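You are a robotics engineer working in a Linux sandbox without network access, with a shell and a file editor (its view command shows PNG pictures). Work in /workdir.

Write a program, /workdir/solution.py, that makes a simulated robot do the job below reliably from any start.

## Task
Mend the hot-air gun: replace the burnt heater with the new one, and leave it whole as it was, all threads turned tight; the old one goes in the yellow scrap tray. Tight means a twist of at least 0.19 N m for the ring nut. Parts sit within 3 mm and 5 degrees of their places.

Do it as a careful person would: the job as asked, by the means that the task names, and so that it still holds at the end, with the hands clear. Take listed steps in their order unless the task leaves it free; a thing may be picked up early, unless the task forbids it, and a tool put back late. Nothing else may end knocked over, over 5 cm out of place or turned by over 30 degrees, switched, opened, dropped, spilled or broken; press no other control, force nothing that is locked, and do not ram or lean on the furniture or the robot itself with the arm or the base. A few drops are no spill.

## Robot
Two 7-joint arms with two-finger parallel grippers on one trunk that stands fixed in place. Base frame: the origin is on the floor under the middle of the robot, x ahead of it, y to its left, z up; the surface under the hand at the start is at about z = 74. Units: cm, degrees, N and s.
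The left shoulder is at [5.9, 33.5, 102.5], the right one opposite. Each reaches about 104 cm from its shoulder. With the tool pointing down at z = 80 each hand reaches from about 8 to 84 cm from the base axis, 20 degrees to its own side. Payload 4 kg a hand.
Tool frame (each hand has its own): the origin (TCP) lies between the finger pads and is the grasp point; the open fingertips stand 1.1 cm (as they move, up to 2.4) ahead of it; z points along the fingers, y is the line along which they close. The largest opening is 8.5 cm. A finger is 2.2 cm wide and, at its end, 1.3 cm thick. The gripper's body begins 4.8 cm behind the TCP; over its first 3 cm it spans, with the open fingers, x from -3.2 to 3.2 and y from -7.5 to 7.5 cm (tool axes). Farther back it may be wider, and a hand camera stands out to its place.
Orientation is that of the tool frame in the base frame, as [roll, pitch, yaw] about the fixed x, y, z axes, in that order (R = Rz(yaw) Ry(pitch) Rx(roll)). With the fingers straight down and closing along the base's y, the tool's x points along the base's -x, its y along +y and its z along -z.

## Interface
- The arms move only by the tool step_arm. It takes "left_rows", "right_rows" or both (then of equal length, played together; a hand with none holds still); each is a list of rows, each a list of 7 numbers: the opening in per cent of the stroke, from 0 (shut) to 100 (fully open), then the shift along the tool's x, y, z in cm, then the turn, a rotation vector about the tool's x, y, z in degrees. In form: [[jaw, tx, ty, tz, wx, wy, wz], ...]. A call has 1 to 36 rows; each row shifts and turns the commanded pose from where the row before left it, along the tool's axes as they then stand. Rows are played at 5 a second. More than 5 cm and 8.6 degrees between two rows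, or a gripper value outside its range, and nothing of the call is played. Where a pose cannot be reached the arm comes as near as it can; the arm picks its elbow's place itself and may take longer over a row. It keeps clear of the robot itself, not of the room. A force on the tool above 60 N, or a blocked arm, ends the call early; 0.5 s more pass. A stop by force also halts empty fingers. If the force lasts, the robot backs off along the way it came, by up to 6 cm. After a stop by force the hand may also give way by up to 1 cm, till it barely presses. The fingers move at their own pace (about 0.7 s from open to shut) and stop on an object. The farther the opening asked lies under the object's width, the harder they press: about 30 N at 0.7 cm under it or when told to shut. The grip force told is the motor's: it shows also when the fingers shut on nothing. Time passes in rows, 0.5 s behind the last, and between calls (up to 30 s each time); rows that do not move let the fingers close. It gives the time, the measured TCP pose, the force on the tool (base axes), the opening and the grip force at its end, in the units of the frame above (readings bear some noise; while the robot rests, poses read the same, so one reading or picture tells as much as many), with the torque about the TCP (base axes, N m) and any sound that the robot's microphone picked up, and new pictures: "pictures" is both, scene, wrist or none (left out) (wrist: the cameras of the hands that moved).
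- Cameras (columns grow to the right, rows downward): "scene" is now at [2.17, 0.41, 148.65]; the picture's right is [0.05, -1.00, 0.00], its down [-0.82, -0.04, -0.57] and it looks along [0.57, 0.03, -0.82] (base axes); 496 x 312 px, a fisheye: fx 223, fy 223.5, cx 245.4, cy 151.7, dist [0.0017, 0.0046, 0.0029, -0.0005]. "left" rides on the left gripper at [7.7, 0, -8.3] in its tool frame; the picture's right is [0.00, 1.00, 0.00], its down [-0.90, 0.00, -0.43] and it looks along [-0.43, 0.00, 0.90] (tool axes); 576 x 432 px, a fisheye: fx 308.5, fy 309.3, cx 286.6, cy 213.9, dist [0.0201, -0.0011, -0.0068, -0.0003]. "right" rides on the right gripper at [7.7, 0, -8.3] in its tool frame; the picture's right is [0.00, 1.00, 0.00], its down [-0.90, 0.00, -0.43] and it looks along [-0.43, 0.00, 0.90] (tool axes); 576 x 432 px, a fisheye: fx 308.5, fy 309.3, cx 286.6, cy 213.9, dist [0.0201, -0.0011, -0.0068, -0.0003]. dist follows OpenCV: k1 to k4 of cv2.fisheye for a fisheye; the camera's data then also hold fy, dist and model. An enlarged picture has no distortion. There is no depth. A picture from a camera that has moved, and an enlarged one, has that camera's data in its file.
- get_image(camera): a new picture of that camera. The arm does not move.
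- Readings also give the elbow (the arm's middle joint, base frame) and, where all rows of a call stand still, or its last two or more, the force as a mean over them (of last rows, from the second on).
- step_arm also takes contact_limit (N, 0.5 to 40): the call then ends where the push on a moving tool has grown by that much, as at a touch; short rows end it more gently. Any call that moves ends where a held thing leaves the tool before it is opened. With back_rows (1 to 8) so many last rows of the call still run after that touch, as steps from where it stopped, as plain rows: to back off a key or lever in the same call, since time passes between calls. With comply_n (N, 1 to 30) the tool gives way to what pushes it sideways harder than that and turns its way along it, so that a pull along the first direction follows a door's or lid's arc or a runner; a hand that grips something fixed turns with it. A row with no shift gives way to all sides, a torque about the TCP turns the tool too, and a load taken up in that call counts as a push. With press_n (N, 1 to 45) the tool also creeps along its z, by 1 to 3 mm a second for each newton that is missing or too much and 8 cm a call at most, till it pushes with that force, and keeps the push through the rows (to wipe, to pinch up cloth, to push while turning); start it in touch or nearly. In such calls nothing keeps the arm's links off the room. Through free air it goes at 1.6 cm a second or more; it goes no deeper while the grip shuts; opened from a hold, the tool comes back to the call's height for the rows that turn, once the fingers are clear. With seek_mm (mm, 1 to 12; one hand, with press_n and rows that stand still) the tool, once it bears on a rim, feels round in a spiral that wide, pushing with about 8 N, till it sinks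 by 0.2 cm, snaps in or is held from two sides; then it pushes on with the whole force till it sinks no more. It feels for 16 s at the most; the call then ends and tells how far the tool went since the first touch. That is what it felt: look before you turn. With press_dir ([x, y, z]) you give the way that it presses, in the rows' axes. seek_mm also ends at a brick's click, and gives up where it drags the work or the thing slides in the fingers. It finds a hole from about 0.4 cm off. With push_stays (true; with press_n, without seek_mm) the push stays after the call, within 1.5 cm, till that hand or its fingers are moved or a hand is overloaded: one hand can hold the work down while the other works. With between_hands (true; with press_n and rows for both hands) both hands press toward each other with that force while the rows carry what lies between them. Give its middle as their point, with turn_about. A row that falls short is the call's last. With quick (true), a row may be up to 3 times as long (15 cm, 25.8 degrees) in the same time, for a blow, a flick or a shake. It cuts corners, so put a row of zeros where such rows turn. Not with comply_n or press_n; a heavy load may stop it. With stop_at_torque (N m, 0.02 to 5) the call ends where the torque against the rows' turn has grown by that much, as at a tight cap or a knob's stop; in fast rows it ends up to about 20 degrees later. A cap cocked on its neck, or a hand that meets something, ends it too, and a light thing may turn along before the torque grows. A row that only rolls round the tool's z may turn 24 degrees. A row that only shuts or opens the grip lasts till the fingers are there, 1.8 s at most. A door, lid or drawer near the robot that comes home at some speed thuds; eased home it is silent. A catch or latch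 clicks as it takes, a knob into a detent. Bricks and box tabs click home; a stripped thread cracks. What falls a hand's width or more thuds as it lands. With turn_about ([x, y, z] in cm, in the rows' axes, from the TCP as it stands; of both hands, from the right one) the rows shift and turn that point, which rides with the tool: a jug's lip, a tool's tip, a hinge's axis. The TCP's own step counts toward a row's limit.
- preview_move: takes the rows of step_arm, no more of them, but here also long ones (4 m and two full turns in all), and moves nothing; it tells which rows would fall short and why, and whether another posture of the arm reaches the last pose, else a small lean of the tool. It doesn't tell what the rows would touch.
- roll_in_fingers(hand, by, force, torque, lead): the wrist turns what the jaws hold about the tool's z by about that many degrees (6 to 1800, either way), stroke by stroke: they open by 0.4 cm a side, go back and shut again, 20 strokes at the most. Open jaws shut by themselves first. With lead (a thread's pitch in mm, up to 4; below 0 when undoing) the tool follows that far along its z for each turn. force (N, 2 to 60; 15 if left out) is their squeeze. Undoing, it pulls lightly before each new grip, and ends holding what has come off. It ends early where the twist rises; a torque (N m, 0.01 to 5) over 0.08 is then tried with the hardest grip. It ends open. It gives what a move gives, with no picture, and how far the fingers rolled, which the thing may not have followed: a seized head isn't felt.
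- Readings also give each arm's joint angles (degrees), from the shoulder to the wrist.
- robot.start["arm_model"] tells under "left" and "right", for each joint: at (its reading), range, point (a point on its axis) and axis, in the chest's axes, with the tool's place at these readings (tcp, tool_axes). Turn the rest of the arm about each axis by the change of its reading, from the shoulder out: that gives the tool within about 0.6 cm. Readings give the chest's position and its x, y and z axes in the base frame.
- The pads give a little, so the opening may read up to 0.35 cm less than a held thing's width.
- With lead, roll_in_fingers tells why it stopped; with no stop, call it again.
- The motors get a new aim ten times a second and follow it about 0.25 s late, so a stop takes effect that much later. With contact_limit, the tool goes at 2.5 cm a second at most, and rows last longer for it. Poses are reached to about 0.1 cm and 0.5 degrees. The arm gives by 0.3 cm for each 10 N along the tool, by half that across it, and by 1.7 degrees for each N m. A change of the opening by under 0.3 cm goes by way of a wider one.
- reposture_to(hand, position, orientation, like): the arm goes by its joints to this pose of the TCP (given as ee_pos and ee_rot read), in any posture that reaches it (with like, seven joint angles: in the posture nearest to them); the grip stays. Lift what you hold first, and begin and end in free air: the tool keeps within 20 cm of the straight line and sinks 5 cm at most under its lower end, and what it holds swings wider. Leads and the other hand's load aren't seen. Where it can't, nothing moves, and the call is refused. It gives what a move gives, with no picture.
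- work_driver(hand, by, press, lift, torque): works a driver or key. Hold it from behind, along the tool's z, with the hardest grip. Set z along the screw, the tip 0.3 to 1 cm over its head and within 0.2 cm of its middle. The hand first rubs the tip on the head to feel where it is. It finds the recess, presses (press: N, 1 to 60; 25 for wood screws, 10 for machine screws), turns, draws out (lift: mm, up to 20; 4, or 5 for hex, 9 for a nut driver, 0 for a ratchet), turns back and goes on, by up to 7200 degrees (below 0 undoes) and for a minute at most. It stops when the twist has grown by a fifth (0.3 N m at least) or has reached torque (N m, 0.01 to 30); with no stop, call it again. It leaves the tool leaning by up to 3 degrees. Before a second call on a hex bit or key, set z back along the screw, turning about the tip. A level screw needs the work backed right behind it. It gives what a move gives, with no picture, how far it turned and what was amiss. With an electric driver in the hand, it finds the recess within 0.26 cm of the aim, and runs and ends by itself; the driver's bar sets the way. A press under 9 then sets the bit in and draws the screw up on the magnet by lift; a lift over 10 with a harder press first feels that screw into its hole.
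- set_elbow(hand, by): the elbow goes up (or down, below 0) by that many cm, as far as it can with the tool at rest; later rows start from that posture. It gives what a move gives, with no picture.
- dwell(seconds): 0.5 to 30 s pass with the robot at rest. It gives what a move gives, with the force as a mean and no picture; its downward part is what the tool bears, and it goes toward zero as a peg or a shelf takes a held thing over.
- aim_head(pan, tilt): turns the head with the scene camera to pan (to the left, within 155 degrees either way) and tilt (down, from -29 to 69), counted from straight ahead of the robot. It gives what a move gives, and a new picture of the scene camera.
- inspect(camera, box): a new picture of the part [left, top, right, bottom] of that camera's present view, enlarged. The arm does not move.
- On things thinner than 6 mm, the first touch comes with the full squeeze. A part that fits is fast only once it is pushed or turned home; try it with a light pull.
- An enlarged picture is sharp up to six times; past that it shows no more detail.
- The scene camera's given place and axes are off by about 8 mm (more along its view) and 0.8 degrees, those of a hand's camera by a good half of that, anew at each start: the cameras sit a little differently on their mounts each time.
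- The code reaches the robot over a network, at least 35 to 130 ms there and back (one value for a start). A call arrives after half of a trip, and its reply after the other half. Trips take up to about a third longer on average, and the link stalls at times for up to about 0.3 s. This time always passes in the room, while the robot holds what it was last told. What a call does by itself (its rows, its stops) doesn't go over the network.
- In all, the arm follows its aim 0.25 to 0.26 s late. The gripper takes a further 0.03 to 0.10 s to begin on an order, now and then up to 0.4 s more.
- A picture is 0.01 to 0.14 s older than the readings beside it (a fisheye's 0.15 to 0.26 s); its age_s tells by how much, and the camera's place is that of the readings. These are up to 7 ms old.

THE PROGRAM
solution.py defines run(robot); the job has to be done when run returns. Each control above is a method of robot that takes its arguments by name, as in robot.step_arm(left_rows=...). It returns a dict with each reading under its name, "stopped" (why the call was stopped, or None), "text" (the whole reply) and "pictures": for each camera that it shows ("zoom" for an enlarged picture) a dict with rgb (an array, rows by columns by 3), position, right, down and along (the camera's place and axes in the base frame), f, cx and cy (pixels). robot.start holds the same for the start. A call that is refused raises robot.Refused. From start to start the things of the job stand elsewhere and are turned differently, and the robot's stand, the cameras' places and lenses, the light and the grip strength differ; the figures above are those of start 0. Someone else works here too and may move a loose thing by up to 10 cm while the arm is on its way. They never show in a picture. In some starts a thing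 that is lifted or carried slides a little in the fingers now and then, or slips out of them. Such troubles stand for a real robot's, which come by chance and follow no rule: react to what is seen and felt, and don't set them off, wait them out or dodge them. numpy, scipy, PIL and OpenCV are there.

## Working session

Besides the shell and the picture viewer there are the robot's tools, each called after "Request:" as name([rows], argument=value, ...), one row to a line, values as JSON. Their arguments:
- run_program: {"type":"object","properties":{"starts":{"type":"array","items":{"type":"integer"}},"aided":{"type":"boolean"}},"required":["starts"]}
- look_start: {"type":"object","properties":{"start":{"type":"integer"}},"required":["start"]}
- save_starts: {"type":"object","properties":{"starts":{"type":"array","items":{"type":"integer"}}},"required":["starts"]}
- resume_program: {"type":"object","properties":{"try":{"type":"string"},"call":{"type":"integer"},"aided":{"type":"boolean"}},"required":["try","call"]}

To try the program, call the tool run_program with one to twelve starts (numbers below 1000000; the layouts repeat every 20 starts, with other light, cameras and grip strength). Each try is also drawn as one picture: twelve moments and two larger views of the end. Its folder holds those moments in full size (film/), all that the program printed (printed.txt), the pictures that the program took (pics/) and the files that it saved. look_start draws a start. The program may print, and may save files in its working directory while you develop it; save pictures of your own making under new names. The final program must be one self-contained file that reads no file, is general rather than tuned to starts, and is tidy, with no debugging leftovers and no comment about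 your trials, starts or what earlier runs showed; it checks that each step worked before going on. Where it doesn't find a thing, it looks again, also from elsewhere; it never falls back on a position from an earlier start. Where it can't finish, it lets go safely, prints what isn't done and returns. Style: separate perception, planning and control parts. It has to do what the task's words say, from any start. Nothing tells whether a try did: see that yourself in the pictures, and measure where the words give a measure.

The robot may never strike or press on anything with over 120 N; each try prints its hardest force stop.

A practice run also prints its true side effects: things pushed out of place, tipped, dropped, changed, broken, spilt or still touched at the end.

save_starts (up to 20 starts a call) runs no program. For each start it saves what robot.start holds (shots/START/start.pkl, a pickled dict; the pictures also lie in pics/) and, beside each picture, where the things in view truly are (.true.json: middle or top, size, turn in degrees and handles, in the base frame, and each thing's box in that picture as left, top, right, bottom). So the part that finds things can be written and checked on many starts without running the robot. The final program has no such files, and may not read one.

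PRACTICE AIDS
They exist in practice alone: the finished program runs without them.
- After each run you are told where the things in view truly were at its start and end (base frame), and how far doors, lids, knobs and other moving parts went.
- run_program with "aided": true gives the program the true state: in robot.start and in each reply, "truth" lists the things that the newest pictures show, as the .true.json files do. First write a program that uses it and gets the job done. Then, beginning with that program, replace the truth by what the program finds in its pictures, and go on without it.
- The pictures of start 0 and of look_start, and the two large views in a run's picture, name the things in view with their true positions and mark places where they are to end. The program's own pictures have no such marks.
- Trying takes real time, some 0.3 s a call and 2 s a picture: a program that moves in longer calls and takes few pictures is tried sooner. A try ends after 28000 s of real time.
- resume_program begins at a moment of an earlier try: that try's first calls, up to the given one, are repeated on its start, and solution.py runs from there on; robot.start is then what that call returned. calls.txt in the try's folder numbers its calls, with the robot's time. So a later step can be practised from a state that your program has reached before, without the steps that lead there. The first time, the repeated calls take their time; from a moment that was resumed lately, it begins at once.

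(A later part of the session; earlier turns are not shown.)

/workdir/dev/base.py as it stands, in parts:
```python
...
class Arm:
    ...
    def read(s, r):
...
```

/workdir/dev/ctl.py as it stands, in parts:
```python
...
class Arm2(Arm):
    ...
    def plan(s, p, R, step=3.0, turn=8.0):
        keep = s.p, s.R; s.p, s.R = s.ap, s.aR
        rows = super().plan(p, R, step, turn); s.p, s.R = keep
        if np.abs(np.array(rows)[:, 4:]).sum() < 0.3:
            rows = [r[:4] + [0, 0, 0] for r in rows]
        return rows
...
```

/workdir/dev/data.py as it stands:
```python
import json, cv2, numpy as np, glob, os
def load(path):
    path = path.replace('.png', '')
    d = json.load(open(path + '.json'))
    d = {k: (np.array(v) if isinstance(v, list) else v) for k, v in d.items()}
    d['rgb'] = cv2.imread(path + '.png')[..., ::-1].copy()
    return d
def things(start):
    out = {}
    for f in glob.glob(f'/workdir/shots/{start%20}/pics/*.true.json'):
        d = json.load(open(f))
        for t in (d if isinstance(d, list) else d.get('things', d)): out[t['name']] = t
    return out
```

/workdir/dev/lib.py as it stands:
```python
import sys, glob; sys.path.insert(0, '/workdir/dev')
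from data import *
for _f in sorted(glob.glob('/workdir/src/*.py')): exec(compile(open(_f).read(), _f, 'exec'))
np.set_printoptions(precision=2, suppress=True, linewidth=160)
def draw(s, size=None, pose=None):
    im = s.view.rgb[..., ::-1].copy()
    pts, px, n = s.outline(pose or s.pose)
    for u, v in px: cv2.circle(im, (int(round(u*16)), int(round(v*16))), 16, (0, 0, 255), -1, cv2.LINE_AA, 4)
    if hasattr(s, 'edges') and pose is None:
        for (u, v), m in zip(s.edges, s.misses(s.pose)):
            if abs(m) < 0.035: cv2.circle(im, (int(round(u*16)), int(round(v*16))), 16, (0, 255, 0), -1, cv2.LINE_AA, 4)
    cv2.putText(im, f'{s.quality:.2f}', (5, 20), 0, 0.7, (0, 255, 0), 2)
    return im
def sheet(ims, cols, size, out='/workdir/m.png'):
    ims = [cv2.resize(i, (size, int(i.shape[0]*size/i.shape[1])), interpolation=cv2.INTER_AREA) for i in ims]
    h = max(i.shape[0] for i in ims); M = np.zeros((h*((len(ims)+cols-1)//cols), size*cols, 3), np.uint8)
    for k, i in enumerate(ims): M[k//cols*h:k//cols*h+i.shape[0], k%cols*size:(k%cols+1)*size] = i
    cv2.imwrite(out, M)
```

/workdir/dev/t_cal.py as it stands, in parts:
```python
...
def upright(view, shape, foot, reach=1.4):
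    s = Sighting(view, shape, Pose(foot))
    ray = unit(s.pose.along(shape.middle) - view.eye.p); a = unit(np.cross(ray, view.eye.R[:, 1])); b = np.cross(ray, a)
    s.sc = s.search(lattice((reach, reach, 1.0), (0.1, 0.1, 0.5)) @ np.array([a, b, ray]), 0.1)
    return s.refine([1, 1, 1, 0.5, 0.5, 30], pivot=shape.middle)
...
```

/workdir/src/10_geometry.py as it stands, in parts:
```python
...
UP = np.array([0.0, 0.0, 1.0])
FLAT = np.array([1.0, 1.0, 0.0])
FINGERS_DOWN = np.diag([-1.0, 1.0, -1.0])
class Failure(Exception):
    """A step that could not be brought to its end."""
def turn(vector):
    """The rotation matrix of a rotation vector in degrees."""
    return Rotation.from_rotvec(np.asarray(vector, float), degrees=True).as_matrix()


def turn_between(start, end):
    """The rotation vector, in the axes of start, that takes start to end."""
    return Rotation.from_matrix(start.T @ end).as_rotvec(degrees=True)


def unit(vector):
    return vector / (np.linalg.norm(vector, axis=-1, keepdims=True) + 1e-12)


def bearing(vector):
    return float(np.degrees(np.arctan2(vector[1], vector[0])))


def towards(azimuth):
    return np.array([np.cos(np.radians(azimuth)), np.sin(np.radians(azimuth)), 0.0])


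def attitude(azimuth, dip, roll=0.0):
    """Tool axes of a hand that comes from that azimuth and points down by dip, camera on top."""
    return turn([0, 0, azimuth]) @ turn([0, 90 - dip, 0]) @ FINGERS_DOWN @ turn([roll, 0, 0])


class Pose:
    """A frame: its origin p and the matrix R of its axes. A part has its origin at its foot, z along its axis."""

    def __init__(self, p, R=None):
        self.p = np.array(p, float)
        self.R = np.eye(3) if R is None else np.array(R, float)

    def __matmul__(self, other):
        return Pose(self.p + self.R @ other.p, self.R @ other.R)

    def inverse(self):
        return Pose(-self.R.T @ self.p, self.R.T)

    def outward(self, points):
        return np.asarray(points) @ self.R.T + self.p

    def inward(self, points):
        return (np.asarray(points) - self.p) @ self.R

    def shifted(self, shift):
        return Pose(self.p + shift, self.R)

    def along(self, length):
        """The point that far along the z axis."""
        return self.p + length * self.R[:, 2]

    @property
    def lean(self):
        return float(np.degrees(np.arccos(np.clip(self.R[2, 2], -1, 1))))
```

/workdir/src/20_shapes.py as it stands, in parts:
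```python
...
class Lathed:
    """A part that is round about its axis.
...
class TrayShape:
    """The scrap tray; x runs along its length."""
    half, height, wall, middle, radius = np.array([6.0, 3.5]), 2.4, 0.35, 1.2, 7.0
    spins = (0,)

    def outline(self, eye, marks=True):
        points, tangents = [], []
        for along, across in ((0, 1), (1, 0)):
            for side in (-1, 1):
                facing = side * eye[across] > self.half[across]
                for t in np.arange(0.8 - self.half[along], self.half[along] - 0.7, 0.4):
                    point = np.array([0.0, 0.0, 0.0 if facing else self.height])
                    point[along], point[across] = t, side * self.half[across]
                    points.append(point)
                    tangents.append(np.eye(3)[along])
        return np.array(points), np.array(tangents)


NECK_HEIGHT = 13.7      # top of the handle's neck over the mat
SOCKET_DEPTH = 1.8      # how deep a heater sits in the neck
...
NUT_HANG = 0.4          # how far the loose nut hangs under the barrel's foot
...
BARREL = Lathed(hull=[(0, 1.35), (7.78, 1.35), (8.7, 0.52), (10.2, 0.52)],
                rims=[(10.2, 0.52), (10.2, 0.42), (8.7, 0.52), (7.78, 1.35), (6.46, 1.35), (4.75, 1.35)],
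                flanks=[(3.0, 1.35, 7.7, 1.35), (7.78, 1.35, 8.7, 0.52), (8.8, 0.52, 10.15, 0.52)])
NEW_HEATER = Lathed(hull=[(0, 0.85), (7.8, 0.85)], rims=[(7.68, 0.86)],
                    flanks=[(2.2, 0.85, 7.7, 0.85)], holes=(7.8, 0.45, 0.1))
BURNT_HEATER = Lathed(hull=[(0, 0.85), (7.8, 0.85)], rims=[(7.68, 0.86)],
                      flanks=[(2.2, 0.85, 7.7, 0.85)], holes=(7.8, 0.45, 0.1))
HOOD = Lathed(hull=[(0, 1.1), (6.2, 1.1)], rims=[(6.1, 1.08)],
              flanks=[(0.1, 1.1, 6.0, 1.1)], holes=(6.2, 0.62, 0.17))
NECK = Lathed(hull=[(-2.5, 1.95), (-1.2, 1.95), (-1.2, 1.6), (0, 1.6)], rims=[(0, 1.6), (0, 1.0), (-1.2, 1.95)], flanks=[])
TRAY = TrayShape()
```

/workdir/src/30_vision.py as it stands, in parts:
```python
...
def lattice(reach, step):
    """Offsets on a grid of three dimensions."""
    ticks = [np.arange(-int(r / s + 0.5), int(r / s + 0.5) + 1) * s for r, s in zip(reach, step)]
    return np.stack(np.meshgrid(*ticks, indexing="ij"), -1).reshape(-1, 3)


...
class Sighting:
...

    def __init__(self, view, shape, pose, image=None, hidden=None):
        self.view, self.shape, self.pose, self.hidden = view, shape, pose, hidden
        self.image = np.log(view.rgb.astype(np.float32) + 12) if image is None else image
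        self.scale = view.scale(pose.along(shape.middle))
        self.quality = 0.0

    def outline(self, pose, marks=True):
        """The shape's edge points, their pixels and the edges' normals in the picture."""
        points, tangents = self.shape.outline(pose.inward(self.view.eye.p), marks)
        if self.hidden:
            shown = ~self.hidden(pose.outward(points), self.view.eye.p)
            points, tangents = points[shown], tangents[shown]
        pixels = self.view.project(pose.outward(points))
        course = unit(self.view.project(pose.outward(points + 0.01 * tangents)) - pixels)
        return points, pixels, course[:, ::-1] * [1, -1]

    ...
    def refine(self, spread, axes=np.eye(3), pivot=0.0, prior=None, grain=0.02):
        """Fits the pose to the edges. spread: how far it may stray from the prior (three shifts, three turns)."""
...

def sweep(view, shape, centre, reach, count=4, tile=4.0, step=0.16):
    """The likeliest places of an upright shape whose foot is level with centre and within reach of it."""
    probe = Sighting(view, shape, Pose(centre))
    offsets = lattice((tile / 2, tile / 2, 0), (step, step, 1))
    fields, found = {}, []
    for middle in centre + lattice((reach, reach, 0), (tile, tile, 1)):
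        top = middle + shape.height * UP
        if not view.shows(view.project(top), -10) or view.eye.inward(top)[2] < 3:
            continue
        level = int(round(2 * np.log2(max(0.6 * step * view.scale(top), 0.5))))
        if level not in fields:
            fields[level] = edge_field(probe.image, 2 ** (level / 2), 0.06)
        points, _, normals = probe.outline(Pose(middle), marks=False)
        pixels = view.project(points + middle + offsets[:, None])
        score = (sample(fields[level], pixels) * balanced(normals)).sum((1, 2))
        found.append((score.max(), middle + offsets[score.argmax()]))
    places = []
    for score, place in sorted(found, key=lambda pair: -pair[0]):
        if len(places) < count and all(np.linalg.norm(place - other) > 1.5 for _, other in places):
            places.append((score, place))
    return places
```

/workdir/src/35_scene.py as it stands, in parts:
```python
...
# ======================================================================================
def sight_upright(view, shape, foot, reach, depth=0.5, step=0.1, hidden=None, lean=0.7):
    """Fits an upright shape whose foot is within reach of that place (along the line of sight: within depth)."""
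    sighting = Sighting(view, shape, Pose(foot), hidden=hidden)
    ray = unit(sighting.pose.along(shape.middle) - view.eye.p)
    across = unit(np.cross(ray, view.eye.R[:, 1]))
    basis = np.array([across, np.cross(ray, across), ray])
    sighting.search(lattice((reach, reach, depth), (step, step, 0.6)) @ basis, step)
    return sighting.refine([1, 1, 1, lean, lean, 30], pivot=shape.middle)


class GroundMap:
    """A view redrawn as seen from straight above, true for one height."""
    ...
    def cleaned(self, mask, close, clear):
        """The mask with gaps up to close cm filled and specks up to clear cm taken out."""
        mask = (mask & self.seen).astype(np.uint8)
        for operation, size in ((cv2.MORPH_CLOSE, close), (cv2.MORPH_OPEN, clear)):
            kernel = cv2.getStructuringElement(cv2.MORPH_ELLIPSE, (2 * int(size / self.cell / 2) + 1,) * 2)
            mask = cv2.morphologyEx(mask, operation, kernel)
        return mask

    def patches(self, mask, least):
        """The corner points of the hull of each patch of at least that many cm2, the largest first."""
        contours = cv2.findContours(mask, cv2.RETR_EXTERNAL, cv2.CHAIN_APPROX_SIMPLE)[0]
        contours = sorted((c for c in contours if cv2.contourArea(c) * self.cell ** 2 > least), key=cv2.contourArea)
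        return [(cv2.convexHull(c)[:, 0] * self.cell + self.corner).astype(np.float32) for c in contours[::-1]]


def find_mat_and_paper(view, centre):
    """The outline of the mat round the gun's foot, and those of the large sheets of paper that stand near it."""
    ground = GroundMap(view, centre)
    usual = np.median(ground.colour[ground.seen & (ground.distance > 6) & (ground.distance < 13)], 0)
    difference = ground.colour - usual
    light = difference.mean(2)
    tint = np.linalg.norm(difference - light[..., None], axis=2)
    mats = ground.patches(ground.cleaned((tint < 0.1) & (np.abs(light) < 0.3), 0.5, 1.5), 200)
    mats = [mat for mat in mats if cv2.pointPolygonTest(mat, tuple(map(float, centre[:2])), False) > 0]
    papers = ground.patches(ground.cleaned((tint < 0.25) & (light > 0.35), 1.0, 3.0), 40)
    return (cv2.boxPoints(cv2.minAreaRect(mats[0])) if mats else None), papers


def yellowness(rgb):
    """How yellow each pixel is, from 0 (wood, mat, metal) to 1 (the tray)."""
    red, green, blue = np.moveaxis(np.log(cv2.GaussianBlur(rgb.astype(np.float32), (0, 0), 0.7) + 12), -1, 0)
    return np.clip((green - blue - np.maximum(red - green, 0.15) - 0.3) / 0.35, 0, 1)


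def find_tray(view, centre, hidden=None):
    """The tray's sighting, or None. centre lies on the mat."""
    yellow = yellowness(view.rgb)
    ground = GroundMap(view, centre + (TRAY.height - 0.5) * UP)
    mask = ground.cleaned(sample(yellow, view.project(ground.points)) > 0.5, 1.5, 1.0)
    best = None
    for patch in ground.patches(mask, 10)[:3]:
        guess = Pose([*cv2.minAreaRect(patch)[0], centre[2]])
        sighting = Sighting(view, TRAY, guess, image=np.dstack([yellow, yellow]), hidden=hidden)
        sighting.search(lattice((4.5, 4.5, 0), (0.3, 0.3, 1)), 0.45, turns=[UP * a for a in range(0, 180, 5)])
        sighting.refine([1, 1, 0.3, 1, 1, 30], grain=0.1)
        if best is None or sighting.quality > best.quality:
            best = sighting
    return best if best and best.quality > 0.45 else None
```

View /workdir/m.png

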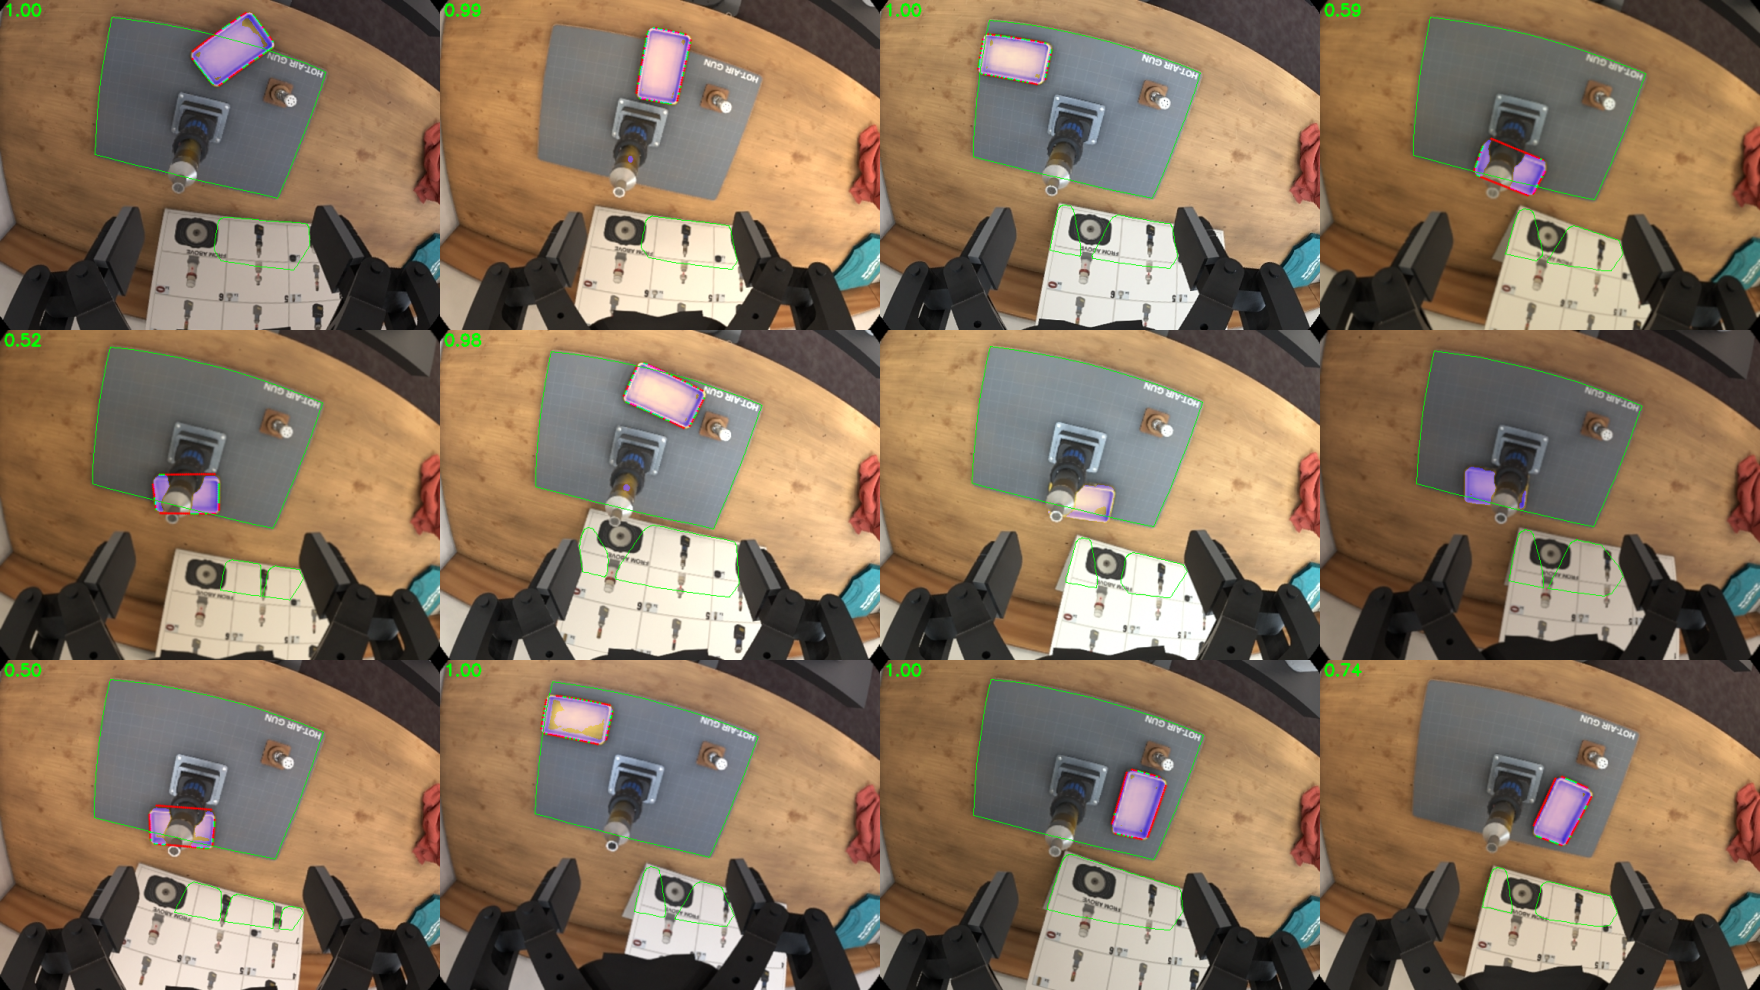

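```bash
cd /workdir; grep -rh -i -A3 "preview\|fall short\|falls short" runs/00[3-9]_start0/printed.txt | cut -c1-420 | head -12; grep -rh "out of reach" runs/012_start*/printed.txt | cut -c1-400 | head -3;  grep -rhi "elbow" runs/00[3-9]*/printed.txt | cut -c1-200 | head -5; head -c 900 runs/012_start1/calls.txt
```

```text
left hand would fall short: row 13 (row 13: joint 6 at its end (1 is at the shoulder); short by 0.0 cm and 4.0 degrees; no clear posture reaches the last pose from here; it does with the tool turned by [-10.0, -6.0, 28.0] degrees about the base axes)
every row is in reach
[9.4] grip left p=[53.34, -2.45, 88.97] rot=[179.2, -68.1, -89.4] F=[-0.3, -0.4, 0.3] T=[-0.01, -0.01, -0.01] open=4.23 grip=22.8 q7=139.4 stop=None
       ["left joints allow a turn about the tool's z of: [140.0, -320.0]"]
       ['left hand out of reach, approached as far as the arm can: row 10 (row 10: the arm would meet the other arm; short by 1.4 cm and 7.0 degrees)']
       ['left hand out of reach, approached as far as the arm can: row 1 (row 1: the arm would meet the other arm; short by 0.9 cm and 1.0 degrees)']
       ['left hand out of reach, approached as far as the arm can: row 1 (row 1: the arm would meet the other arm; short by 0.5 cm and 0.0 degrees)']
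dict_keys(['stopped', 'text', 't', 'left_ee_pos', 'left_ee_rot', 'left_force', 'left_torque', 'left_opening', 'left_finger_force', 'left_joint angles', 'left_elbow', 'right_ee_pos', 'right_ee_rot', 'r
left_elbow: [23.25, 32.5, 141.06]
right_elbow: [7.68, -32.61, 144.54]
left_elbow: [33.75, 60.66, 117.98]
right_elbow: [7.69, -32.25, 144.25]
1 3.0 s step_arm
2 5.4 s step_arm
3 6.9 s step_arm
4 12.1 s step_arm
5 17.4 s step_arm
6 22.5 s step_arm
7 27.6 s step_arm
8 32.7 s step_arm
9 37.7 s step_arm
10 42.8 s step_arm
11 48.0 s step_arm
12 53.1 s step_arm
13 58.5 s step_arm
14 63.6 s step_arm
15 68.7 s step_arm
16 73.7 s step_arm
17 78.8 s step_arm
18 84.0 s step_arm
19 89.2 s step_arm
20 94.2 s step_arm
21 99.4 s step_arm
22 104.4 s step_arm
23 109.5 s step_arm
24 114.8 s step_arm
25 119.9 s step_arm
26 125.4 s step_arm
27 126.4 s step_arm
28 127.6 s step_arm
29 129.3 s step_arm
30 131.1 s step_arm
31 132.7 s step_arm
32 134.7 s step_arm
33 136.3 s step_arm
34 137.5 s step_arm
35 138.4 s step_arm
36 140.0 s step_arm
37 141.4 s step_arm
38 142.8 s step_arm
39 144.5 s step_arm
40 146.1 s step_arm
41 148.1 s step_arm
42 150.1 s step_arm
43 151.7 s step_arm
44 152.7 s step_arm
45 153.7 s step_arm
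46 155.3 s step_arm
47 157.1 s st
```

```bash
cd /workdir; python3 - <<'E'
s=open('src/10_geometry.py').read()
a=s.index('def attitude('); b=s.index('class Pose')
s=s[:a]+'''def attitude(azimuth, dip, bank=0.0):
    """Tool axes of a hand that comes from that azimuth and points down by dip, camera on top."""
    return turn([0, 0, azimuth]) @ turn([bank, 0, 0]) @ turn([0, 90 - dip, 0]) @ FINGERS_DOWN


def attitude_angles(R):
    """The azimuth (from -30 to 330, so that the wrist never winds up), dip and bank of these tool axes."""
    azimuth, bank, pitch = Rotation.from_matrix(R @ FINGERS_DOWN).as_euler("ZXY", degrees=True)
    return np.array([(azimuth + 30) % 360 - 30, 90 - pitch, bank])


'''+s[b:]
open('src/10_geometry.py','w').write(s)
s=open('src/30_vision.py').read()
s=s.replace('''image=None, hidden=None):
        self.view, self.shape, self.pose, self.hidden = view, shape, pose, hidden''','''image=None):
        self.view, self.shape, self.pose = view, shape, pose''')
s=s.replace('''        if self.hidden:
            shown = ~self.hidden(pose.outward(points), self.view.eye.p)
            points, tangents = points[shown], tangents[shown]
''','')
s=s.replace("count=4, tile=4.0, step=0.16","count=4, tile=5.0, step=0.16")
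s=s.replace('''            places.append((score, place))
    return places''','''            places.append(place)
    return places''').replace("for _, other in places","for other in places").replace("for score, place in sorted(found","for _, place in sorted(found")
open('src/30_vision.py','w').write(s)
s=open('src/35_scene.py').read()
s=s.replace("step=0.1, hidden=None, lean=0.7","step=0.1, lean=0.7").replace("Pose(foot), hidden=hidden)","Pose(foot))").replace("def find_tray(view, centre, hidden=None)","def find_tray(view, centre)").replace(", hidden=hidden)",")")
a=s.index('def find_mat_and_paper'); b=s.index('def yellowness')
s=s[:a]+'''def find_mat_and_leaflet(view, centre):
    """The corners of the mat round the gun's foot, and the foot line of the leaflet; None for what doesn't show.

    The line is a pose whose x axis points away from the leaflet.
    """
    ground = GroundMap(view, centre)
    usual = np.median(ground.colour[ground.seen & (ground.distance > 6) & (ground.distance < 13)], 0)
    difference = ground.colour - usual
    light = difference.mean(2)
    tint = np.linalg.norm(difference - light[..., None], axis=2)
    pieces = ground.patches(ground.cleaned((tint < 0.1) & (np.abs(light) < 0.3), 0.5, 1.5), 60)
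    pieces = [piece for piece in pieces if cv2.pointPolygonTest(piece, tuple(map(float, centre[:2])), True) > -8]
    mat = cv2.boxPoints(cv2.minAreaRect(np.concatenate(pieces))) if pieces else None
    sheets = ground.patches(ground.cleaned(ground.cleaned((tint < 0.25) & (light > 0.35), 0.5, 1.0), 3.0, 3.0), 80)
    if not sheets:
        return mat, None
    corners = np.c_[cv2.approxPolyDP(sheets[0], 1.0, True)[:, 0], ][:, :2] @ np.eye(2, 3) + centre[2] * UP
    sides = np.roll(corners, -1, 0) - corners
    outward = unit(np.cross(sides, UP))
    outward *= np.sign(((corners - corners.mean(0)) * outward).sum(1))[:, None]
    best = np.argmax(np.linalg.norm(sides, axis=1) * ((centre - corners) * outward).sum(1))
    return mat, Pose(corners[best], turn([0, 0, bearing(outward[best])]))


'''.replace("np.c_[cv2.approxPolyDP(sheets[0], 1.0, True)[:, 0], ][:, :2]","cv2.approxPolyDP(sheets[0], 1.0, True)[:, 0]")+s[b:]
s=s.replace("sighting.refine([1, 1, 0.3, 1, 1, 30], grain=0.1)","sighting.refine([1, 1, 0.1, 0.5, 0.5, 30], grain=0.1)")
open('src/35_scene.py','w').write(s)
s=open('src/20_shapes.py').read()
s=s.replace("point[along], point[across] = t, side * self.half[across]","point[along], point[across] = t, side * (self.half[across] - 0.3 * facing)")
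s=s.replace("half, height, wall, middle, radius = np.array([6.0, 3.5]), 2.4, 0.35, 1.2, 7.0","half, height, middle, floor = np.array([6.0, 3.5]), 2.4, 1.2, 0.4")
s=s.replace("TRAY = TrayShape()","""NUT = Lathed(hull=[(0, 2.1), (2.3, 2.1), (2.7, 1.7), (2.7, 1.35), (9, 1.35)], rims=[(2.7, 1.45), (0, 2.0)],
             flanks=[(0.2, 2.12, 2.2, 2.12), (2.3, 2.05, 2.7, 1.75)])
TRAY = TrayShape()""")
open('src/20_shapes.py','w').write(s)
E
cat > src/40_planning.py <<'E'


# ======================================================================================
# Planning
# ======================================================================================
FULL_GAP = 8.5
SIDE_DIP = 20           # how far the hand points down when it holds an upright part
STAND_OFF = 7.0         # the hand looks at a part from this far back before it takes it


class Part:
    """A loose part of the gun.

    grip: height of the grasp over its foot; seat: height of its foot over the neck when it is home;
    engage: how far it slides down over or into its mate; skirt: how far it reaches under its foot when carried;
    bulk: (height, radius) of balls that cover it.
    """

    def __init__(self, name, shape, width, grip, seat, engage, bulk, skirt=0.0):
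        self.name, self.shape, self.width, self.grip = name, shape, width, grip
        self.seat, self.engage, self.skirt, self.bulk = seat, engage, skirt, np.array(bulk, float)

    def balls(self, pose):
        return np.c_[pose.p + self.bulk[:, :1] * pose.R[:, 2], self.bulk[:, 1]]


def rod(radius, length):
    return [(h, radius) for h in np.linspace(radius, length - 0.6 * radius, int(length / radius) + 1)]


BARREL_SET = Part("barrel", BARREL, 2.7, 4.6, 0.0, 6.2, [(1.4, 2.2)] + rod(1.4, 9) + [(9.8, 0.6)], skirt=NUT_HANG)
MICA_HOOD = Part("mica hood", HOOD, 2.2, 4.4, 0.0, 6.0, rod(1.1, 6.2))
OLD_ELEMENT = Part("burnt heater", BURNT_HEATER, 1.7, 6.0, -SOCKET_DEPTH, SOCKET_DEPTH, rod(0.85, 7.8))
NEW_ELEMENT = Part("new heater", NEW_HEATER, 1.7, 6.0, -SOCKET_DEPTH, SOCKET_DEPTH, rod(0.85, 7.8))


def hand_boxes(gap):
    """Middles and half sizes, in tool axes, of boxes that cover the hand at that opening."""
    tip, half = 2.4 - 1.3 * (gap / FULL_GAP) ** 2, gap / 2
    spans = [((-1.1, side * half, tip - 3.8), (1.1, side * (half + 1.3), tip)) for side in (-1, 1)]
    spans += [((-1.9, side * half, -4.8), (1.9, side * (half + 3.2), tip - 3.6)) for side in (-1, 1)]
    wide = 6.3 + 1.2 * gap / FULL_GAP
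    spans += [((-2.2, -wide, -9.5), (2.2, wide, -4.8)), ((-3.5, -3.8, -12), (3.5, 3.8, -4.8)),
              ((-4.4, -4.4, -35), (4.4, 4.4, -12)), ((3, -2.4, -12), (10, 2.4, -6.6))]
    first, second = np.array(spans, float).transpose(1, 0, 2)
    return (first + second) / 2, np.abs(second - first) / 2


BOX_CORNERS = np.array(list(itertools.product((-1, 1), repeat=3)))


def ring(centre, radius, size):
    count = int(2 * np.pi * radius / size) + 1
    return np.array([[*(centre + radius * towards(a)), size] for a in np.linspace(0, 360, count, endpoint=False)])


class Bench:
    """What is known of the bench: the fixed things, and where each loose part is."""

    def __init__(self, neck):
        self.neck = np.array(neck, float)       # middle of the neck's top
        self.level = self.neck[2] - NECK_HEIGHT  # height of the mat
        self.mat = self.leaflet = self.tray = self.rack = None
        self.places = {}                        # part: its pose, unless it is in the hand

    @property
    def centre(self):
        return self.neck * FLAT + self.level * UP

    def balls(self, but=(), places=None):
        """Balls (x, y, z, radius) that cover everything that stands on the bench."""
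        c = self.centre
        balls = [ring(c, 4.6, 0.8), ring(c + 3.4 * UP, 3.3, 1.0), ring(c + 5.6 * UP, 2.2, 1.1)]
        balls.append([[*(c + h * UP), 2.0] for h in np.arange(7, NECK_HEIGHT - 1, 1.3)])
        if self.rack is not None:
            balls += [ring(self.rack * FLAT + self.level * UP, 2.3, 0.7), [[*(self.rack + 0.4 * UP), 1.7]]]
        if self.tray is not None:
            x, y = TRAY.half - 0.2
            corners = [(x, y), (-x, y), (-x, -y), (x, -y), (x, y)]
            edge = np.concatenate([np.linspace(a, b, 20) for a, b in zip(corners, corners[1:])])
            for height in (TRAY.height - 0.2, 1.0):
                balls.append(np.c_[self.tray.outward(np.c_[edge, np.full(len(edge), height)]), np.full(len(edge), 0.2)])
        balls += [part.balls(pose) for part, pose in {**self.places, **(places or {})}.items() if part not in but]
        return np.concatenate(balls)

    def room(self, tool, gap, balls, load=None, floor=True):
        """The least distance from the hand, and from the load (its balls in tool axes), to anything."""
        middles, halves = hand_boxes(gap)
        local = tool.inward(balls[:, :3])
        beyond = np.abs(local[:, None] - middles) - halves
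        outside = np.linalg.norm(np.maximum(beyond, 0), axis=2) + np.minimum(beyond.max(2), 0)
        room = (outside - balls[:, 3:]).min()
        corners = tool.outward(middles[:, None] + halves[:, None] * BOX_CORNERS)
        room = min(room, corners[0 if floor else 2:, :, 2].min() - self.level)
        if self.leaflet is not None:
            x, _, z = self.leaflet.inward(corners.reshape(-1, 3)).T
            room = min(room, (x + 0.25 * z).min())
        if load is not None:
            room = min(room, (np.linalg.norm(local[:, None] - load[:, :3], axis=2) - balls[:, 3:] - load[:, 3]).min())
            if floor:
                room = min(room, (tool.outward(load[:, :3])[:, 2] - load[:, 3]).min() - self.level)
        return float(room)

    def on_mat(self, point):
        """How far inside the mat's edge the point lies."""
        return cv2.pointPolygonTest(self.mat, (float(point[0]), float(point[1])), True)


class Reach:
    """Judges how comfortably the arm reaches a pose."""

    def __init__(self, start, side):
        model = start["arm_model"][side]
        joints = np.array(model["point"], float)
        self.shoulder = np.array(start["chest position"]) + joints[1] @ np.array(start["chest axes"])
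        self.upper, self.fore, self.hand = np.linalg.norm(np.diff([*joints[1::2], model["tcp"]], axis=0), axis=1)

    def ease(self, tool):
        """Degrees left to the nearest joint's end, with the best elbow that stays high; under 0 is out of reach."""
        span = tool.along(-self.hand) - self.shoulder
        length = np.linalg.norm(span)
        cosine = (length ** 2 - self.upper ** 2 - self.fore ** 2) / (2 * self.upper * self.fore)
        if abs(cosine) >= 1:
            return -30 * abs(cosine)
        bend = np.degrees(np.arccos(cosine))
        way = span / length
        left = unit(np.cross(UP, way))
        out = (self.upper ** 2 - self.fore ** 2 + length ** 2) / (2 * length)
        swivel = np.radians([0, 20, 40, 60])[:, None]
        elbow = out * way + np.sqrt(self.upper ** 2 - out ** 2) * (np.cos(swivel) * np.cross(way, left) + np.sin(swivel) * left)
        forearm = unit(span - elbow) @ tool.R
        pitch = np.degrees(np.arccos(np.clip(forearm[:, 2], -1, 1)))
        twist = np.abs(np.degrees(np.arctan2(forearm[:, 1], -forearm[:, 0])))
        return float(min((bend - 12) * 0.7, 142 - bend, np.minimum(115 - pitch, twist - 8).max()))


def side_grasp(part, foot, azimuth, dip=SIDE_DIP):
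    """The tool's pose that holds an upright part standing there."""
    return Pose(foot + part.grip * UP, attitude(azimuth, dip))


def backed(tool, distance=STAND_OFF):
    return Pose(tool.along(-distance), tool.R)


def working_gap(part):
    return part.width + 2.6


def plan_swing(bench, reach):
    """The azimuths between which the hand swings to turn the nut."""
    nut = bench.neck + 0.6 * UP
    balls = bench.balls(but=list(bench.places))
    balls = balls[balls[:, 2] < bench.level + 9]
    usable = [az for az in range(40, 136, 2)
              if reach.ease(Pose(nut, attitude(az, SIDE_DIP))) > 8
              and bench.room(Pose(nut, attitude(az, SIDE_DIP)), 5.6, balls) > 2.5]
    if len(usable) < 8:
        raise Failure("the hand has no room to turn the nut")
    low = max(usable[0], usable[-1] - 50)
    return low, usable[-1]


def grasp_merit(bench, reach, part, foot, azimuth, balls):
    """The least room, and the least ease, of the hand while it comes down, takes or leaves an upright part."""
    grasp = side_grasp(part, foot, azimuth)
    poses = [grasp, backed(grasp), backed(grasp, STAND_OFF / 2), grasp.shifted(6 * UP), backed(grasp).shifted(6 * UP)]
    ease = min(reach.ease(pose) for pose in poses)
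    return (min(bench.room(pose, working_gap(part), balls) for pose in poses) if ease > 0 else -9), ease


def plan_azimuth(bench, reach, part, foot, usual):
    """From where the hand takes an upright part: the usual azimuth if it will do, else the nearest that does."""
    balls = bench.balls(but=[part])
    choices = sorted(usual + np.arange(-90, 91, 10), key=lambda azimuth: abs(azimuth - usual))
    for least in (1.0, 0.3):
        for azimuth in choices:
            room, ease = grasp_merit(bench, reach, part, foot, azimuth, balls)
            if room > least and ease > 5 * least:
                return azimuth
    raise Failure(f"the hand can't get at the {part.name}")


def plan_parking(bench, reach, part, usual, later=(), avoid=()):
    """A free spot on the mat for the part, and the hand's azimuth there.

    later: (tool pose, gap) that have to stay free while it stands there; avoid: spots that didn't do.
    """
    balls = bench.balls(but=[part])
    low = balls[balls[:, 2] - balls[:, 3] < bench.level + 12]
    options = []
    for spot in bench.centre + lattice((21, 21, 0), (1.5, 1.5, 1)):
        free = (np.linalg.norm((low[:, :3] - spot) * FLAT, axis=1) - low[:, 3]).min() - part.bulk[:, 1].max()
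        inside = bench.on_mat(spot) - part.bulk[:, 1].max()
        if free < 1.2 or inside < 0.4 or any(np.linalg.norm(spot - other) < 4 for other in avoid):
            continue
        foot = spot + part.skirt * UP
        spare = min((bench.room(tool, gap, part.balls(Pose(foot))) for tool, gap in later), default=9)
        merit = min(free, 3) + min(inside, 2) + 2 * min(spare, 2) - 0.08 * np.linalg.norm(spot - bench.centre)
        options += [(merit - 0.03 * abs(swing), foot, usual + swing) for swing in (0, -15, 15, -30, 30)]
    best = None
    for merit, foot, azimuth in sorted(options, key=lambda option: -option[0]):
        if best and merit + 6 < best[0]:
            break
        room, ease = grasp_merit(bench, reach, part, foot, azimuth, balls)
        merit += 2 * min(room, 2) + 0.1 * min(ease, 20)
        if room > 0.8 and ease > 6 and (best is None or merit > best[0]):
            best = merit, foot, azimuth
    if best is None:
        raise Failure(f"there is no room on the mat for the {part.name}")
    return best[1:]


def plan_laying(bench, reach, part, held, count=6):
    """Poses of the tool that lay the held part down in the tray, the best first."""
    balls = bench.balls(but=[part])
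    rim = np.abs(bench.tray.inward(balls[:, :3]) - [0, 0, 1.5]).dot(np.diag(1 / np.r_[TRAY.half, 1.0])).max(1) < 1
    load = part.balls(held)
    gap = part.width + 0.9
    middles, halves = hand_boxes(part.width)
    tips = (middles[:2, None] + halves[:2, None] * BOX_CORNERS).reshape(-1, 3)
    length_way = bearing(bench.tray.R[:, 0])
    options = []
    for end, skew, dip, bank in itertools.product((0, 180), range(-30, 31, 10), range(70, 121, 10), range(-30, 31, 10)):
        azimuth = (length_way + end + skew + 30) % 360 - 30
        R = attitude(azimuth, dip, bank)
        body = load[:, :3] @ R.T
        lowest = min((body[:, 2] - load[:, 3]).min(), (tips @ R.T)[:, 2].min())
        fall = body[:, 2].mean() - part.width / 2 - lowest
        tool = Pose(bench.tray.along(TRAY.floor - lowest) - body.mean(0) * FLAT, R)
        ease = min(reach.ease(tool), reach.ease(tool.shifted(12 * UP)))
        if ease > 3 and fall < 2.1 and -15 < azimuth < 290:
            cost = 1.2 * fall + 0.02 * abs(skew) + 0.02 * abs(bank) + 0.002 * abs(azimuth - 90) - 0.1 * min(ease, 20)
            options.append((cost, tool))
    shifts = lattice((1.2, 0.8, 0), (1.2, 0.8, 1)) @ bench.tray.R.T
    plans = []
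    for cost, middle in sorted(options, key=lambda option: option[0]):
        if len(plans) >= count and cost - 5 > plans[count - 1][0]:
            break
        for tool in (middle.shifted(shift) for shift in shifts):
            inside = bench.room(tool, gap, balls[rim], load, floor=False)
            if inside < 0.25:
                continue
            around = min(bench.room(tool.shifted(lift * UP), gap, balls[~rim], load, floor=False) for lift in (0, 4, 8))
            if around > 0.4:
                plans.append((cost - 3 * min(inside, 0.7) - 1.5 * min(around, 2), tool))
        plans.sort(key=lambda plan: plan[0])
    return [tool for _, tool in plans[:count]]


def glide(start, goal, step=3.0, swing=8.0):
    """Poses, a row apart, from start (left out) to goal. The hand turns far about the vertical only pointing down."""
    first, last = attitude_angles(start.R), attitude_angles(goal.R)
    knots = [first, last]
    if abs(first[0] - last[0]) > 45 and min(first[1], last[1]) < 60 < max(first[1], last[1]):
        knots.insert(1, np.array([first[0] if first[1] < last[1] else last[0], 85, 0]))
    sums = np.r_[0, np.cumsum(np.abs(np.diff(knots, axis=0)).sum(1) + 1e-6)]
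    count = max(1, int(np.ceil(np.linalg.norm(goal.p - start.p) / step)))
    while True:
        poses = [Pose(start.p + t * (goal.p - start.p),
                      attitude(*(np.interp(t * sums[-1], sums, column) for column in np.transpose(knots))))
                 for t in np.linspace(0, 1, count + 1)]
        widest = max(np.linalg.norm(turn_between(a.R, b.R)) for a, b in zip(poses, poses[1:]))
        if widest <= swing:
            return poses[1:]
        count = max(count + 1, int(count * widest / swing))


def plan_route(bench, reach, start, goal, gap, load=None, but=()):
    """Corners of the lowest way to the goal (up, across, down) that keeps hand and load clear of things."""
    balls = bench.balls(but=but)
    best = None
    for height in np.arange(min(start.p[2], goal.p[2]), bench.level + 42, 2.0):
        first, second = (pose.shifted(max(height - pose.p[2], 0) * UP) for pose in (start, goal))
        across = glide(first, second, step=1.5)
        ends = min(bench.room(pose, gap, balls, load) for pose in (start, goal))
        room = min(bench.room(pose, gap, balls, load) for pose in across)
        corners = [pose for pose, end in ((first, start), (second, goal)) if pose.p[2] > end.p[2] + 0.1] + [goal]
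        if room > np.clip(ends - 0.2, 1.0, 2.0):
            return corners
        if best is None or room > best[0]:
            best = room, corners
    if best[0] < 0:
        raise Failure("the hand finds no clear way")
    return best[1]
E
cat > dev/t_plan.py <<'E'
from lib import *
import pickle, time
def bench_for(st, leaf=17.0):
    T = things(st); G = np.array([*T['ring nut']['centre'][:2], 88.6]); t = T['scrap yellow']
    b = Bench(G); b.mat = (G[:2] + np.array([[-14.5, -19.5], [12.6, -19.5], [12.6, 19.5], [-14.5, 19.5]])).astype(np.float32)
    b.leaflet = Pose(b.centre + [leaf, 0, 0], turn([0, 0, 180])); b.tray = Pose([*t['top'][:2], 74.9], turn([0, 0, t['yaw']]))
    b.rack = np.array([*T['new heater']['centre'][:2], 75.3]); b.places = {NEW_ELEMENT: Pose(b.rack), OLD_ELEMENT: Pose(G - 1.8 * UP), MICA_HOOD: Pose(G), BARREL_SET: Pose(G)}
    return b
if __name__ == '__main__':
  reach = Reach(pickle.load(open('/workdir/shots/0/start.pkl', 'rb')), 'left')
  print(reach.shoulder, reach.upper, reach.fore, reach.hand)
  for st in range(20):
    b = bench_for(st); t0 = time.time()
    try: sw = plan_swing(b, reach)
    except Failure as e: sw = str(e)
    az = 85
    held = side_grasp(OLD_ELEMENT, b.neck - 1.8 * UP, az); held = backed(held, 0.6).inverse() @ b.places[OLD_ELEMENT]
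    keep = b.places; b.places = {NEW_ELEMENT: keep[NEW_ELEMENT]}
    lay = plan_laying(b, reach, OLD_ELEMENT, held); t1 = time.time(); b.places = keep
    later = [(side_grasp(NEW_ELEMENT, b.rack, az), 4.3), (backed(side_grasp(NEW_ELEMENT, b.rack, az)), 4.3)] + [(l, 2.6) for l in lay[:1]]
    out = []
    for part in (BARREL_SET, MICA_HOOD):
        try:
            foot, a = plan_parking(b, reach, part, az, later); b.places[part] = Pose(foot)
            out.append(f'{(foot - b.centre)[:2]} {a} {np.array(grasp_merit(b, reach, part, foot, a, b.balls(but=[part])))}')
        except Failure as e: out.append(str(e))
    del b.places[OLD_ELEMENT]
    lay = plan_laying(b, reach, OLD_ELEMENT, held)
    print(st, b.neck[:2], sw, ' | '.join(out), 'lay', lay and (attitude_angles(lay[0].R).round(), round(reach.ease(lay[0]))), f'{t1-t0:.1f} {time.time()-t1:.1f}')
E
cd dev; python3 t_plan.py | sed 's/array//g'
```

```text
[  5.92  33.53 102.48] 42.078571743822295 31.43882154279959 30.95000807754337
0 [53.3 -2.5] (84, 134) [ 1.5 10.5] 85 [ 2.92 50.53] | [ 4.5 16.5] 85 [ 2.57 45.04] lay (([142., 100.,   0.]), 49) 1.2 2.7
1 [48.3 -2.5] (68, 118) [ 1.5 10.5] 85 [ 2.92 39.85] | [ 4.5 16.5] 85 [ 2.57 48.  ] lay (([ 90., 100.,   0.]), 29) 0.8 1.9
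2 [53.3 -7.5] (84, 134) [ 1.5 10.5] 85 [ 2.92 50.33] | [ 4.5 16.5] 85 [ 2.57 47.13] lay (([  4., 100.,   0.]), 46) 1.5 3.0
3 [53.3  2.5] (78, 128) [ 1.5 10.5] 85 [ 2.92 50.64] | [ 4.5 16.5] 85 [ 2.57 42.13] lay (([ 90., 100.,   0.]), 32) 0.8 1.9
4 [63.3 -2.5] (84, 134) [ 1.5 10.5] 85 [ 2.92 34.42] | [ 4.5 16.5] 85 [ 2.57 24.09] lay (([270., 100.,   0.]), 33) 0.7 1.7
5 [53.3 -7.5] (84, 134) [ 1.5 10.5] 85 [ 2.19 50.33] | [ 4.5 16.5] 85 [ 2.57 47.13] lay (([261., 100.,   0.]), 28) 2.0 3.9
6 [58.3  2.5] (84, 134) [ 1.5 10.5] 85 [ 2.92 42.19] | [ 4.5 16.5] 85 [ 2.57 32.51] lay (([ 22., 100.,   0.]), 32) 1.0 2.3
7 [48.3  2.5] (64, 114) [ 1.5 10.5] 85 [ 2.92 41.16] | [ 4.5 16.5] 85 [ 2.57 50.28] lay (([104., 100.,   0.]), 28) 2.8 4.2
8 [53.3 -7.5] (84, 134) [ 1.5 10.5] 85 [ 2.92 50.33] | [ 4.5 16.5] 85 [ 2.57 47.13] lay (([ 80., 100.,   0.]), 45) 1.0 2.2
9 [53.3 -2.5] (84, 134) [ 1.5 12. ] 85 [ 1.97 50.81] | [ 7.5 16.5] 85 [ 1.87 39.65] lay (([276.,  90.,   0.]), 32) 1.4 4.3
10 [53.3  2.5] (78, 128) [ 1.5 10.5] 85 [ 2.92 50.64] | [ 4.5 16.5] 85 [ 2.57 42.13] lay (([ 90., 100.,   0.]), 32) 0.8 1.9
11 [53.3  2.5] (78, 128) [ 1.5 10.5] 85 [ 2.92 50.64] | [ 4.5 16.5] 85 [ 2.57 42.13] lay (([ 90., 100.,   0.]), 32) 0.7 1.9
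12 [48.3  2.5] (64, 114) [ 1.5 10.5] 85 [ 2.92 41.16] | [ 4.5 16.5] 85 [ 2.57 50.28] lay (([ 97., 100.,   0.]), 26) 2.0 3.2
13 [58.3  2.5] (84, 134) [ 1.5 10.5] 85 [ 2.92 42.19] | [ 4.5 16.5] 85 [ 2.57 32.51] lay (([129.,  90.,   0.]), 54) 1.3 2.6
14 [53.3 -7.5] (84, 134) [ 1.5 10.5] 85 [ 2.92 50.33] | [ 4.5 16.5] 85 [ 2.57 47.13] lay (([100.,  70.,  10.]), 19) 1.9 3.3
15 [48.3  2.5] (64, 114) [ 1.5 10.5] 85 [ 2.92 41.16] | [ 4.5 16.5] 85 [ 2.57 50.28] lay (([ 90., 100.,   0.]), 38) 0.7 1.8
16 [53.3 -7.5] (84, 134) [ 1.5 10.5] 85 [ 2.92 50.33] | [ 4.5 16.5] 85 [ 2.57 47.13] lay (([113.,  90.,   0.]), 43) 1.2 2.4
17 [58.3  2.5] (84, 134) [ 1.5 10.5] 85 [ 2.92 42.19] | [ 4.5 16.5] 85 [ 2.57 32.51] lay (([-14., 100.,   0.]), 29) 1.1 2.6
18 [48.3 -2.5] (68, 118) [-10.5 -15. ] 100 [2.56 8.15] | [  9.  -16.5] 85 [ 1.13 41.3 ] lay (([182., 100.,   0.]), 47) 1.5 7.6
19 [58.3  2.5] (84, 134) [-10.5 -13.5] 100 [ 2.06 20.46] | [ 7.5 16.5] 85 [ 1.95 25.55] lay (([-8., 90.,  0.]), 40) 1.1 5.8
```

```bash
cd /workdir/dev; cat > /tmp/t.py <<'E'
import sys; sys.path.insert(0,'/workdir/dev')
from lib import *
from t_plan import bench_for
import pickle
self = Reach(pickle.load(open('/workdir/shots/0/start.pkl', 'rb')), 'left')
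def tw(tool):
    span = tool.along(-self.hand) - self.shoulder; length = np.linalg.norm(span)
    cosine = (length ** 2 - self.upper ** 2 - self.fore ** 2) / (2 * self.upper * self.fore)
    if abs(cosine)>1: return None
    way = span / length; left = unit(np.cross(UP, way)); out = (self.upper ** 2 - self.fore ** 2 + length ** 2) / (2 * length)
    swivel = np.radians([0, 20, 40, 60, 80])[:, None]
    elbow = out * way + np.sqrt(self.upper ** 2 - out ** 2) * (np.cos(swivel) * np.cross(way, left) + np.sin(swivel) * left)
    f = unit(span - elbow) @ tool.R
    return round(np.degrees(np.arccos(cosine))), np.degrees(np.arctan2(f[:, 1], -f[:, 0])).round(), np.degrees(np.arccos(f[:, 2])).round()
for st in (7, 1, 3, 2, 4):
    b = bench_for(st); balls = b.balls(but=list(b.places)); balls = balls[balls[:, 2] < b.level + 9]
    for az in (46, 52, 58, 64, 85, 97, 103, 109, 116):
        p = Pose(b.neck + 0.4 * UP, attitude(az, 20)); print(b.neck[:2], az, tw(p), round(b.room(p, 5.6, balls), 1))
E
python3 /tmp/t.py | sed 's/array//g; s/\.//g'
```

```text
[483  25] 46 (61, ([-41, -50, -60, -71, -83]), ([102,  94,  88,  86,  87])) -46
[483  25] 52 (69, ([-40, -48, -59, -72, -85]), ([97, 87, 80, 77, 78])) -22
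[483  25] 58 (76, ([-38, -46, -58, -73, -88]), ([91, 81, 73, 69, 69])) 05
[483  25] 64 (83, ([-35, -44, -57, -73, -90]), ([86, 74, 65, 60, 61])) 32
[483  25] 85 (106, ([ -24,  -29,  -41,  -67, -105]), ([72, 55, 40, 29, 29])) 32
[483  25] 97 (118, ([ -14,  -13,  -15,  -33, -143]), ([68, 49, 30, 12, 11])) 32
[483  25] 103 (123, ([ -9,  -4,   3,  22, 153]), ([68, 49, 30, 11, 10])) 32
[483  25] 109 (129, ([ -4,   6,  20,  54, 117]), ([68, 50, 33, 19, 19])) 32
[483  25] 116 (134, ([  1,  15,  35,  65, 102]), ([71, 55, 41, 32, 33])) 32
[483 -25] 46 (58, ([-45, -52, -62, -73, -84]), ([100,  92,  87,  84,  85])) -46
[483 -25] 52 (66, ([-43, -51, -61, -73, -86]), ([95, 85, 78, 75, 75])) -22
[483 -25] 58 (74, ([-40, -48, -60, -74, -89]), ([89, 78, 70, 66, 66])) 05
[483 -25] 64 (82, ([-38, -46, -58, -74, -92]), ([84, 72, 62, 56, 57])) 32
[483 -25] 85 (105, ([ -25,  -28,  -38,  -65, -110]), ([70, 53, 36, 24, 24])) 32
[483 -25] 97 (117, ([ -15,  -11,   -8,   -7, -177]), ([66, 48, 29, 10,  9])) 32
[483 -25] 103 (122, ([-10,  -1,  11,  43, 128]), ([66, 48, 30, 14, 14])) 32
[483 -25] 109 (127, ([ -5,   8,  26,  60, 108]), ([67, 51, 35, 24, 25])) 32
[483 -25] 116 (132, ([-0, 16, 37, 66, 98]), ([70, 56, 45, 38, 39])) 32
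[533  25] 46 (44, ([-50, -56, -63, -72, -80]), ([109, 103,  99,  97,  98])) -46
[533  25] 52 (53, ([-47, -54, -63, -73, -83]), ([102,  95,  90,  87,  88])) -22
[533  25] 58 (62, ([-45, -52, -62, -74, -86]), ([96, 87, 81, 78, 78])) 05
[533  25] 64 (70, ([-42, -50, -61, -74, -88]), ([91, 80, 72, 68, 69])) 32
[533  25] 85 (96, ([ -31,  -37,  -50,  -72, -101]), ([74, 58, 45, 36, 36])) 32
[533  25] 97 (108, ([ -22,  -23,  -30,  -56, -122]), ([68, 50, 32, 17, 17])) 32
[533  25] 103 (114, ([ -17,  -14,  -13,  -22, -161]), ([66, 48, 29, 10, 10])) 32
[533  25] 109 (119, ([-12,  -5,   6,  34, 137]), ([65, 47, 29, 12, 12])) 32
[533  25] 116 (125, ([ -6,   6,  25,  59, 109]), ([66, 50, 34, 23, 24])) 32
[533 -75] 46 (33, ([-59, -64, -69, -75, -82]), ([106, 101,  98,  96,  96])) -46
[533 -75] 52 (46, ([-55, -60, -68, -76, -85]), ([99, 92, 86, 84, 84])) -22
[533 -75] 58 (57, ([-51, -57, -66, -77, -88]), ([92, 83, 76, 73, 73])) 05
[533 -75] 64 (66, ([-48, -54, -64, -77, -91]), ([86, 75, 67, 63, 63])) 32
[533 -75] 85 (92, ([ -34,  -38,  -48,  -72, -107]), ([69, 53, 38, 28, 27])) 32
[533 -75] 97 (105, ([ -24,  -21,  -20,  -33, -156]), ([63, 45, 27, 10, 10])) 32
[533 -75] 103 (110, ([-19, -11,   0,  30, 141]), ([61, 44, 27, 11, 12])) 32
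[533 -75] 109 (115, ([-14,  -1,  18,  57, 113]), ([61, 45, 30, 19, 21])) 32
[533 -75] 116 (120, ([ -8,   9,  32,  65, 101]), ([62, 49, 38, 32, 34])) 32
[633 -25] 46 None -46
[633 -25] 52 None -22
[633 -25] 58 None 05
[633 -25] 64 (31, ([-65, -68, -73, -79, -85]), ([99, 94, 90, 88, 88])) 32
[633 -25] 85 (70, ([-48, -54, -64, -79, -97]), ([75, 63, 53, 47, 47])) 32
[633 -25] 97 (86, ([ -39,  -42,  -51,  -74, -110]), ([65, 50, 36, 26, 26])) 32
[633 -25] 103 (92, ([ -34,  -33,  -39,  -65, -125]), ([62, 45, 29, 16, 17])) 32
[633 -25] 109 (98, ([ -29,  -24,  -21,  -30, -168]), ([59, 42, 25,  8, 10])) 32
[633 -25] 116 (104, ([-22, -11,   4,  45, 129]), ([57, 41, 25, 12, 15])) 32
```

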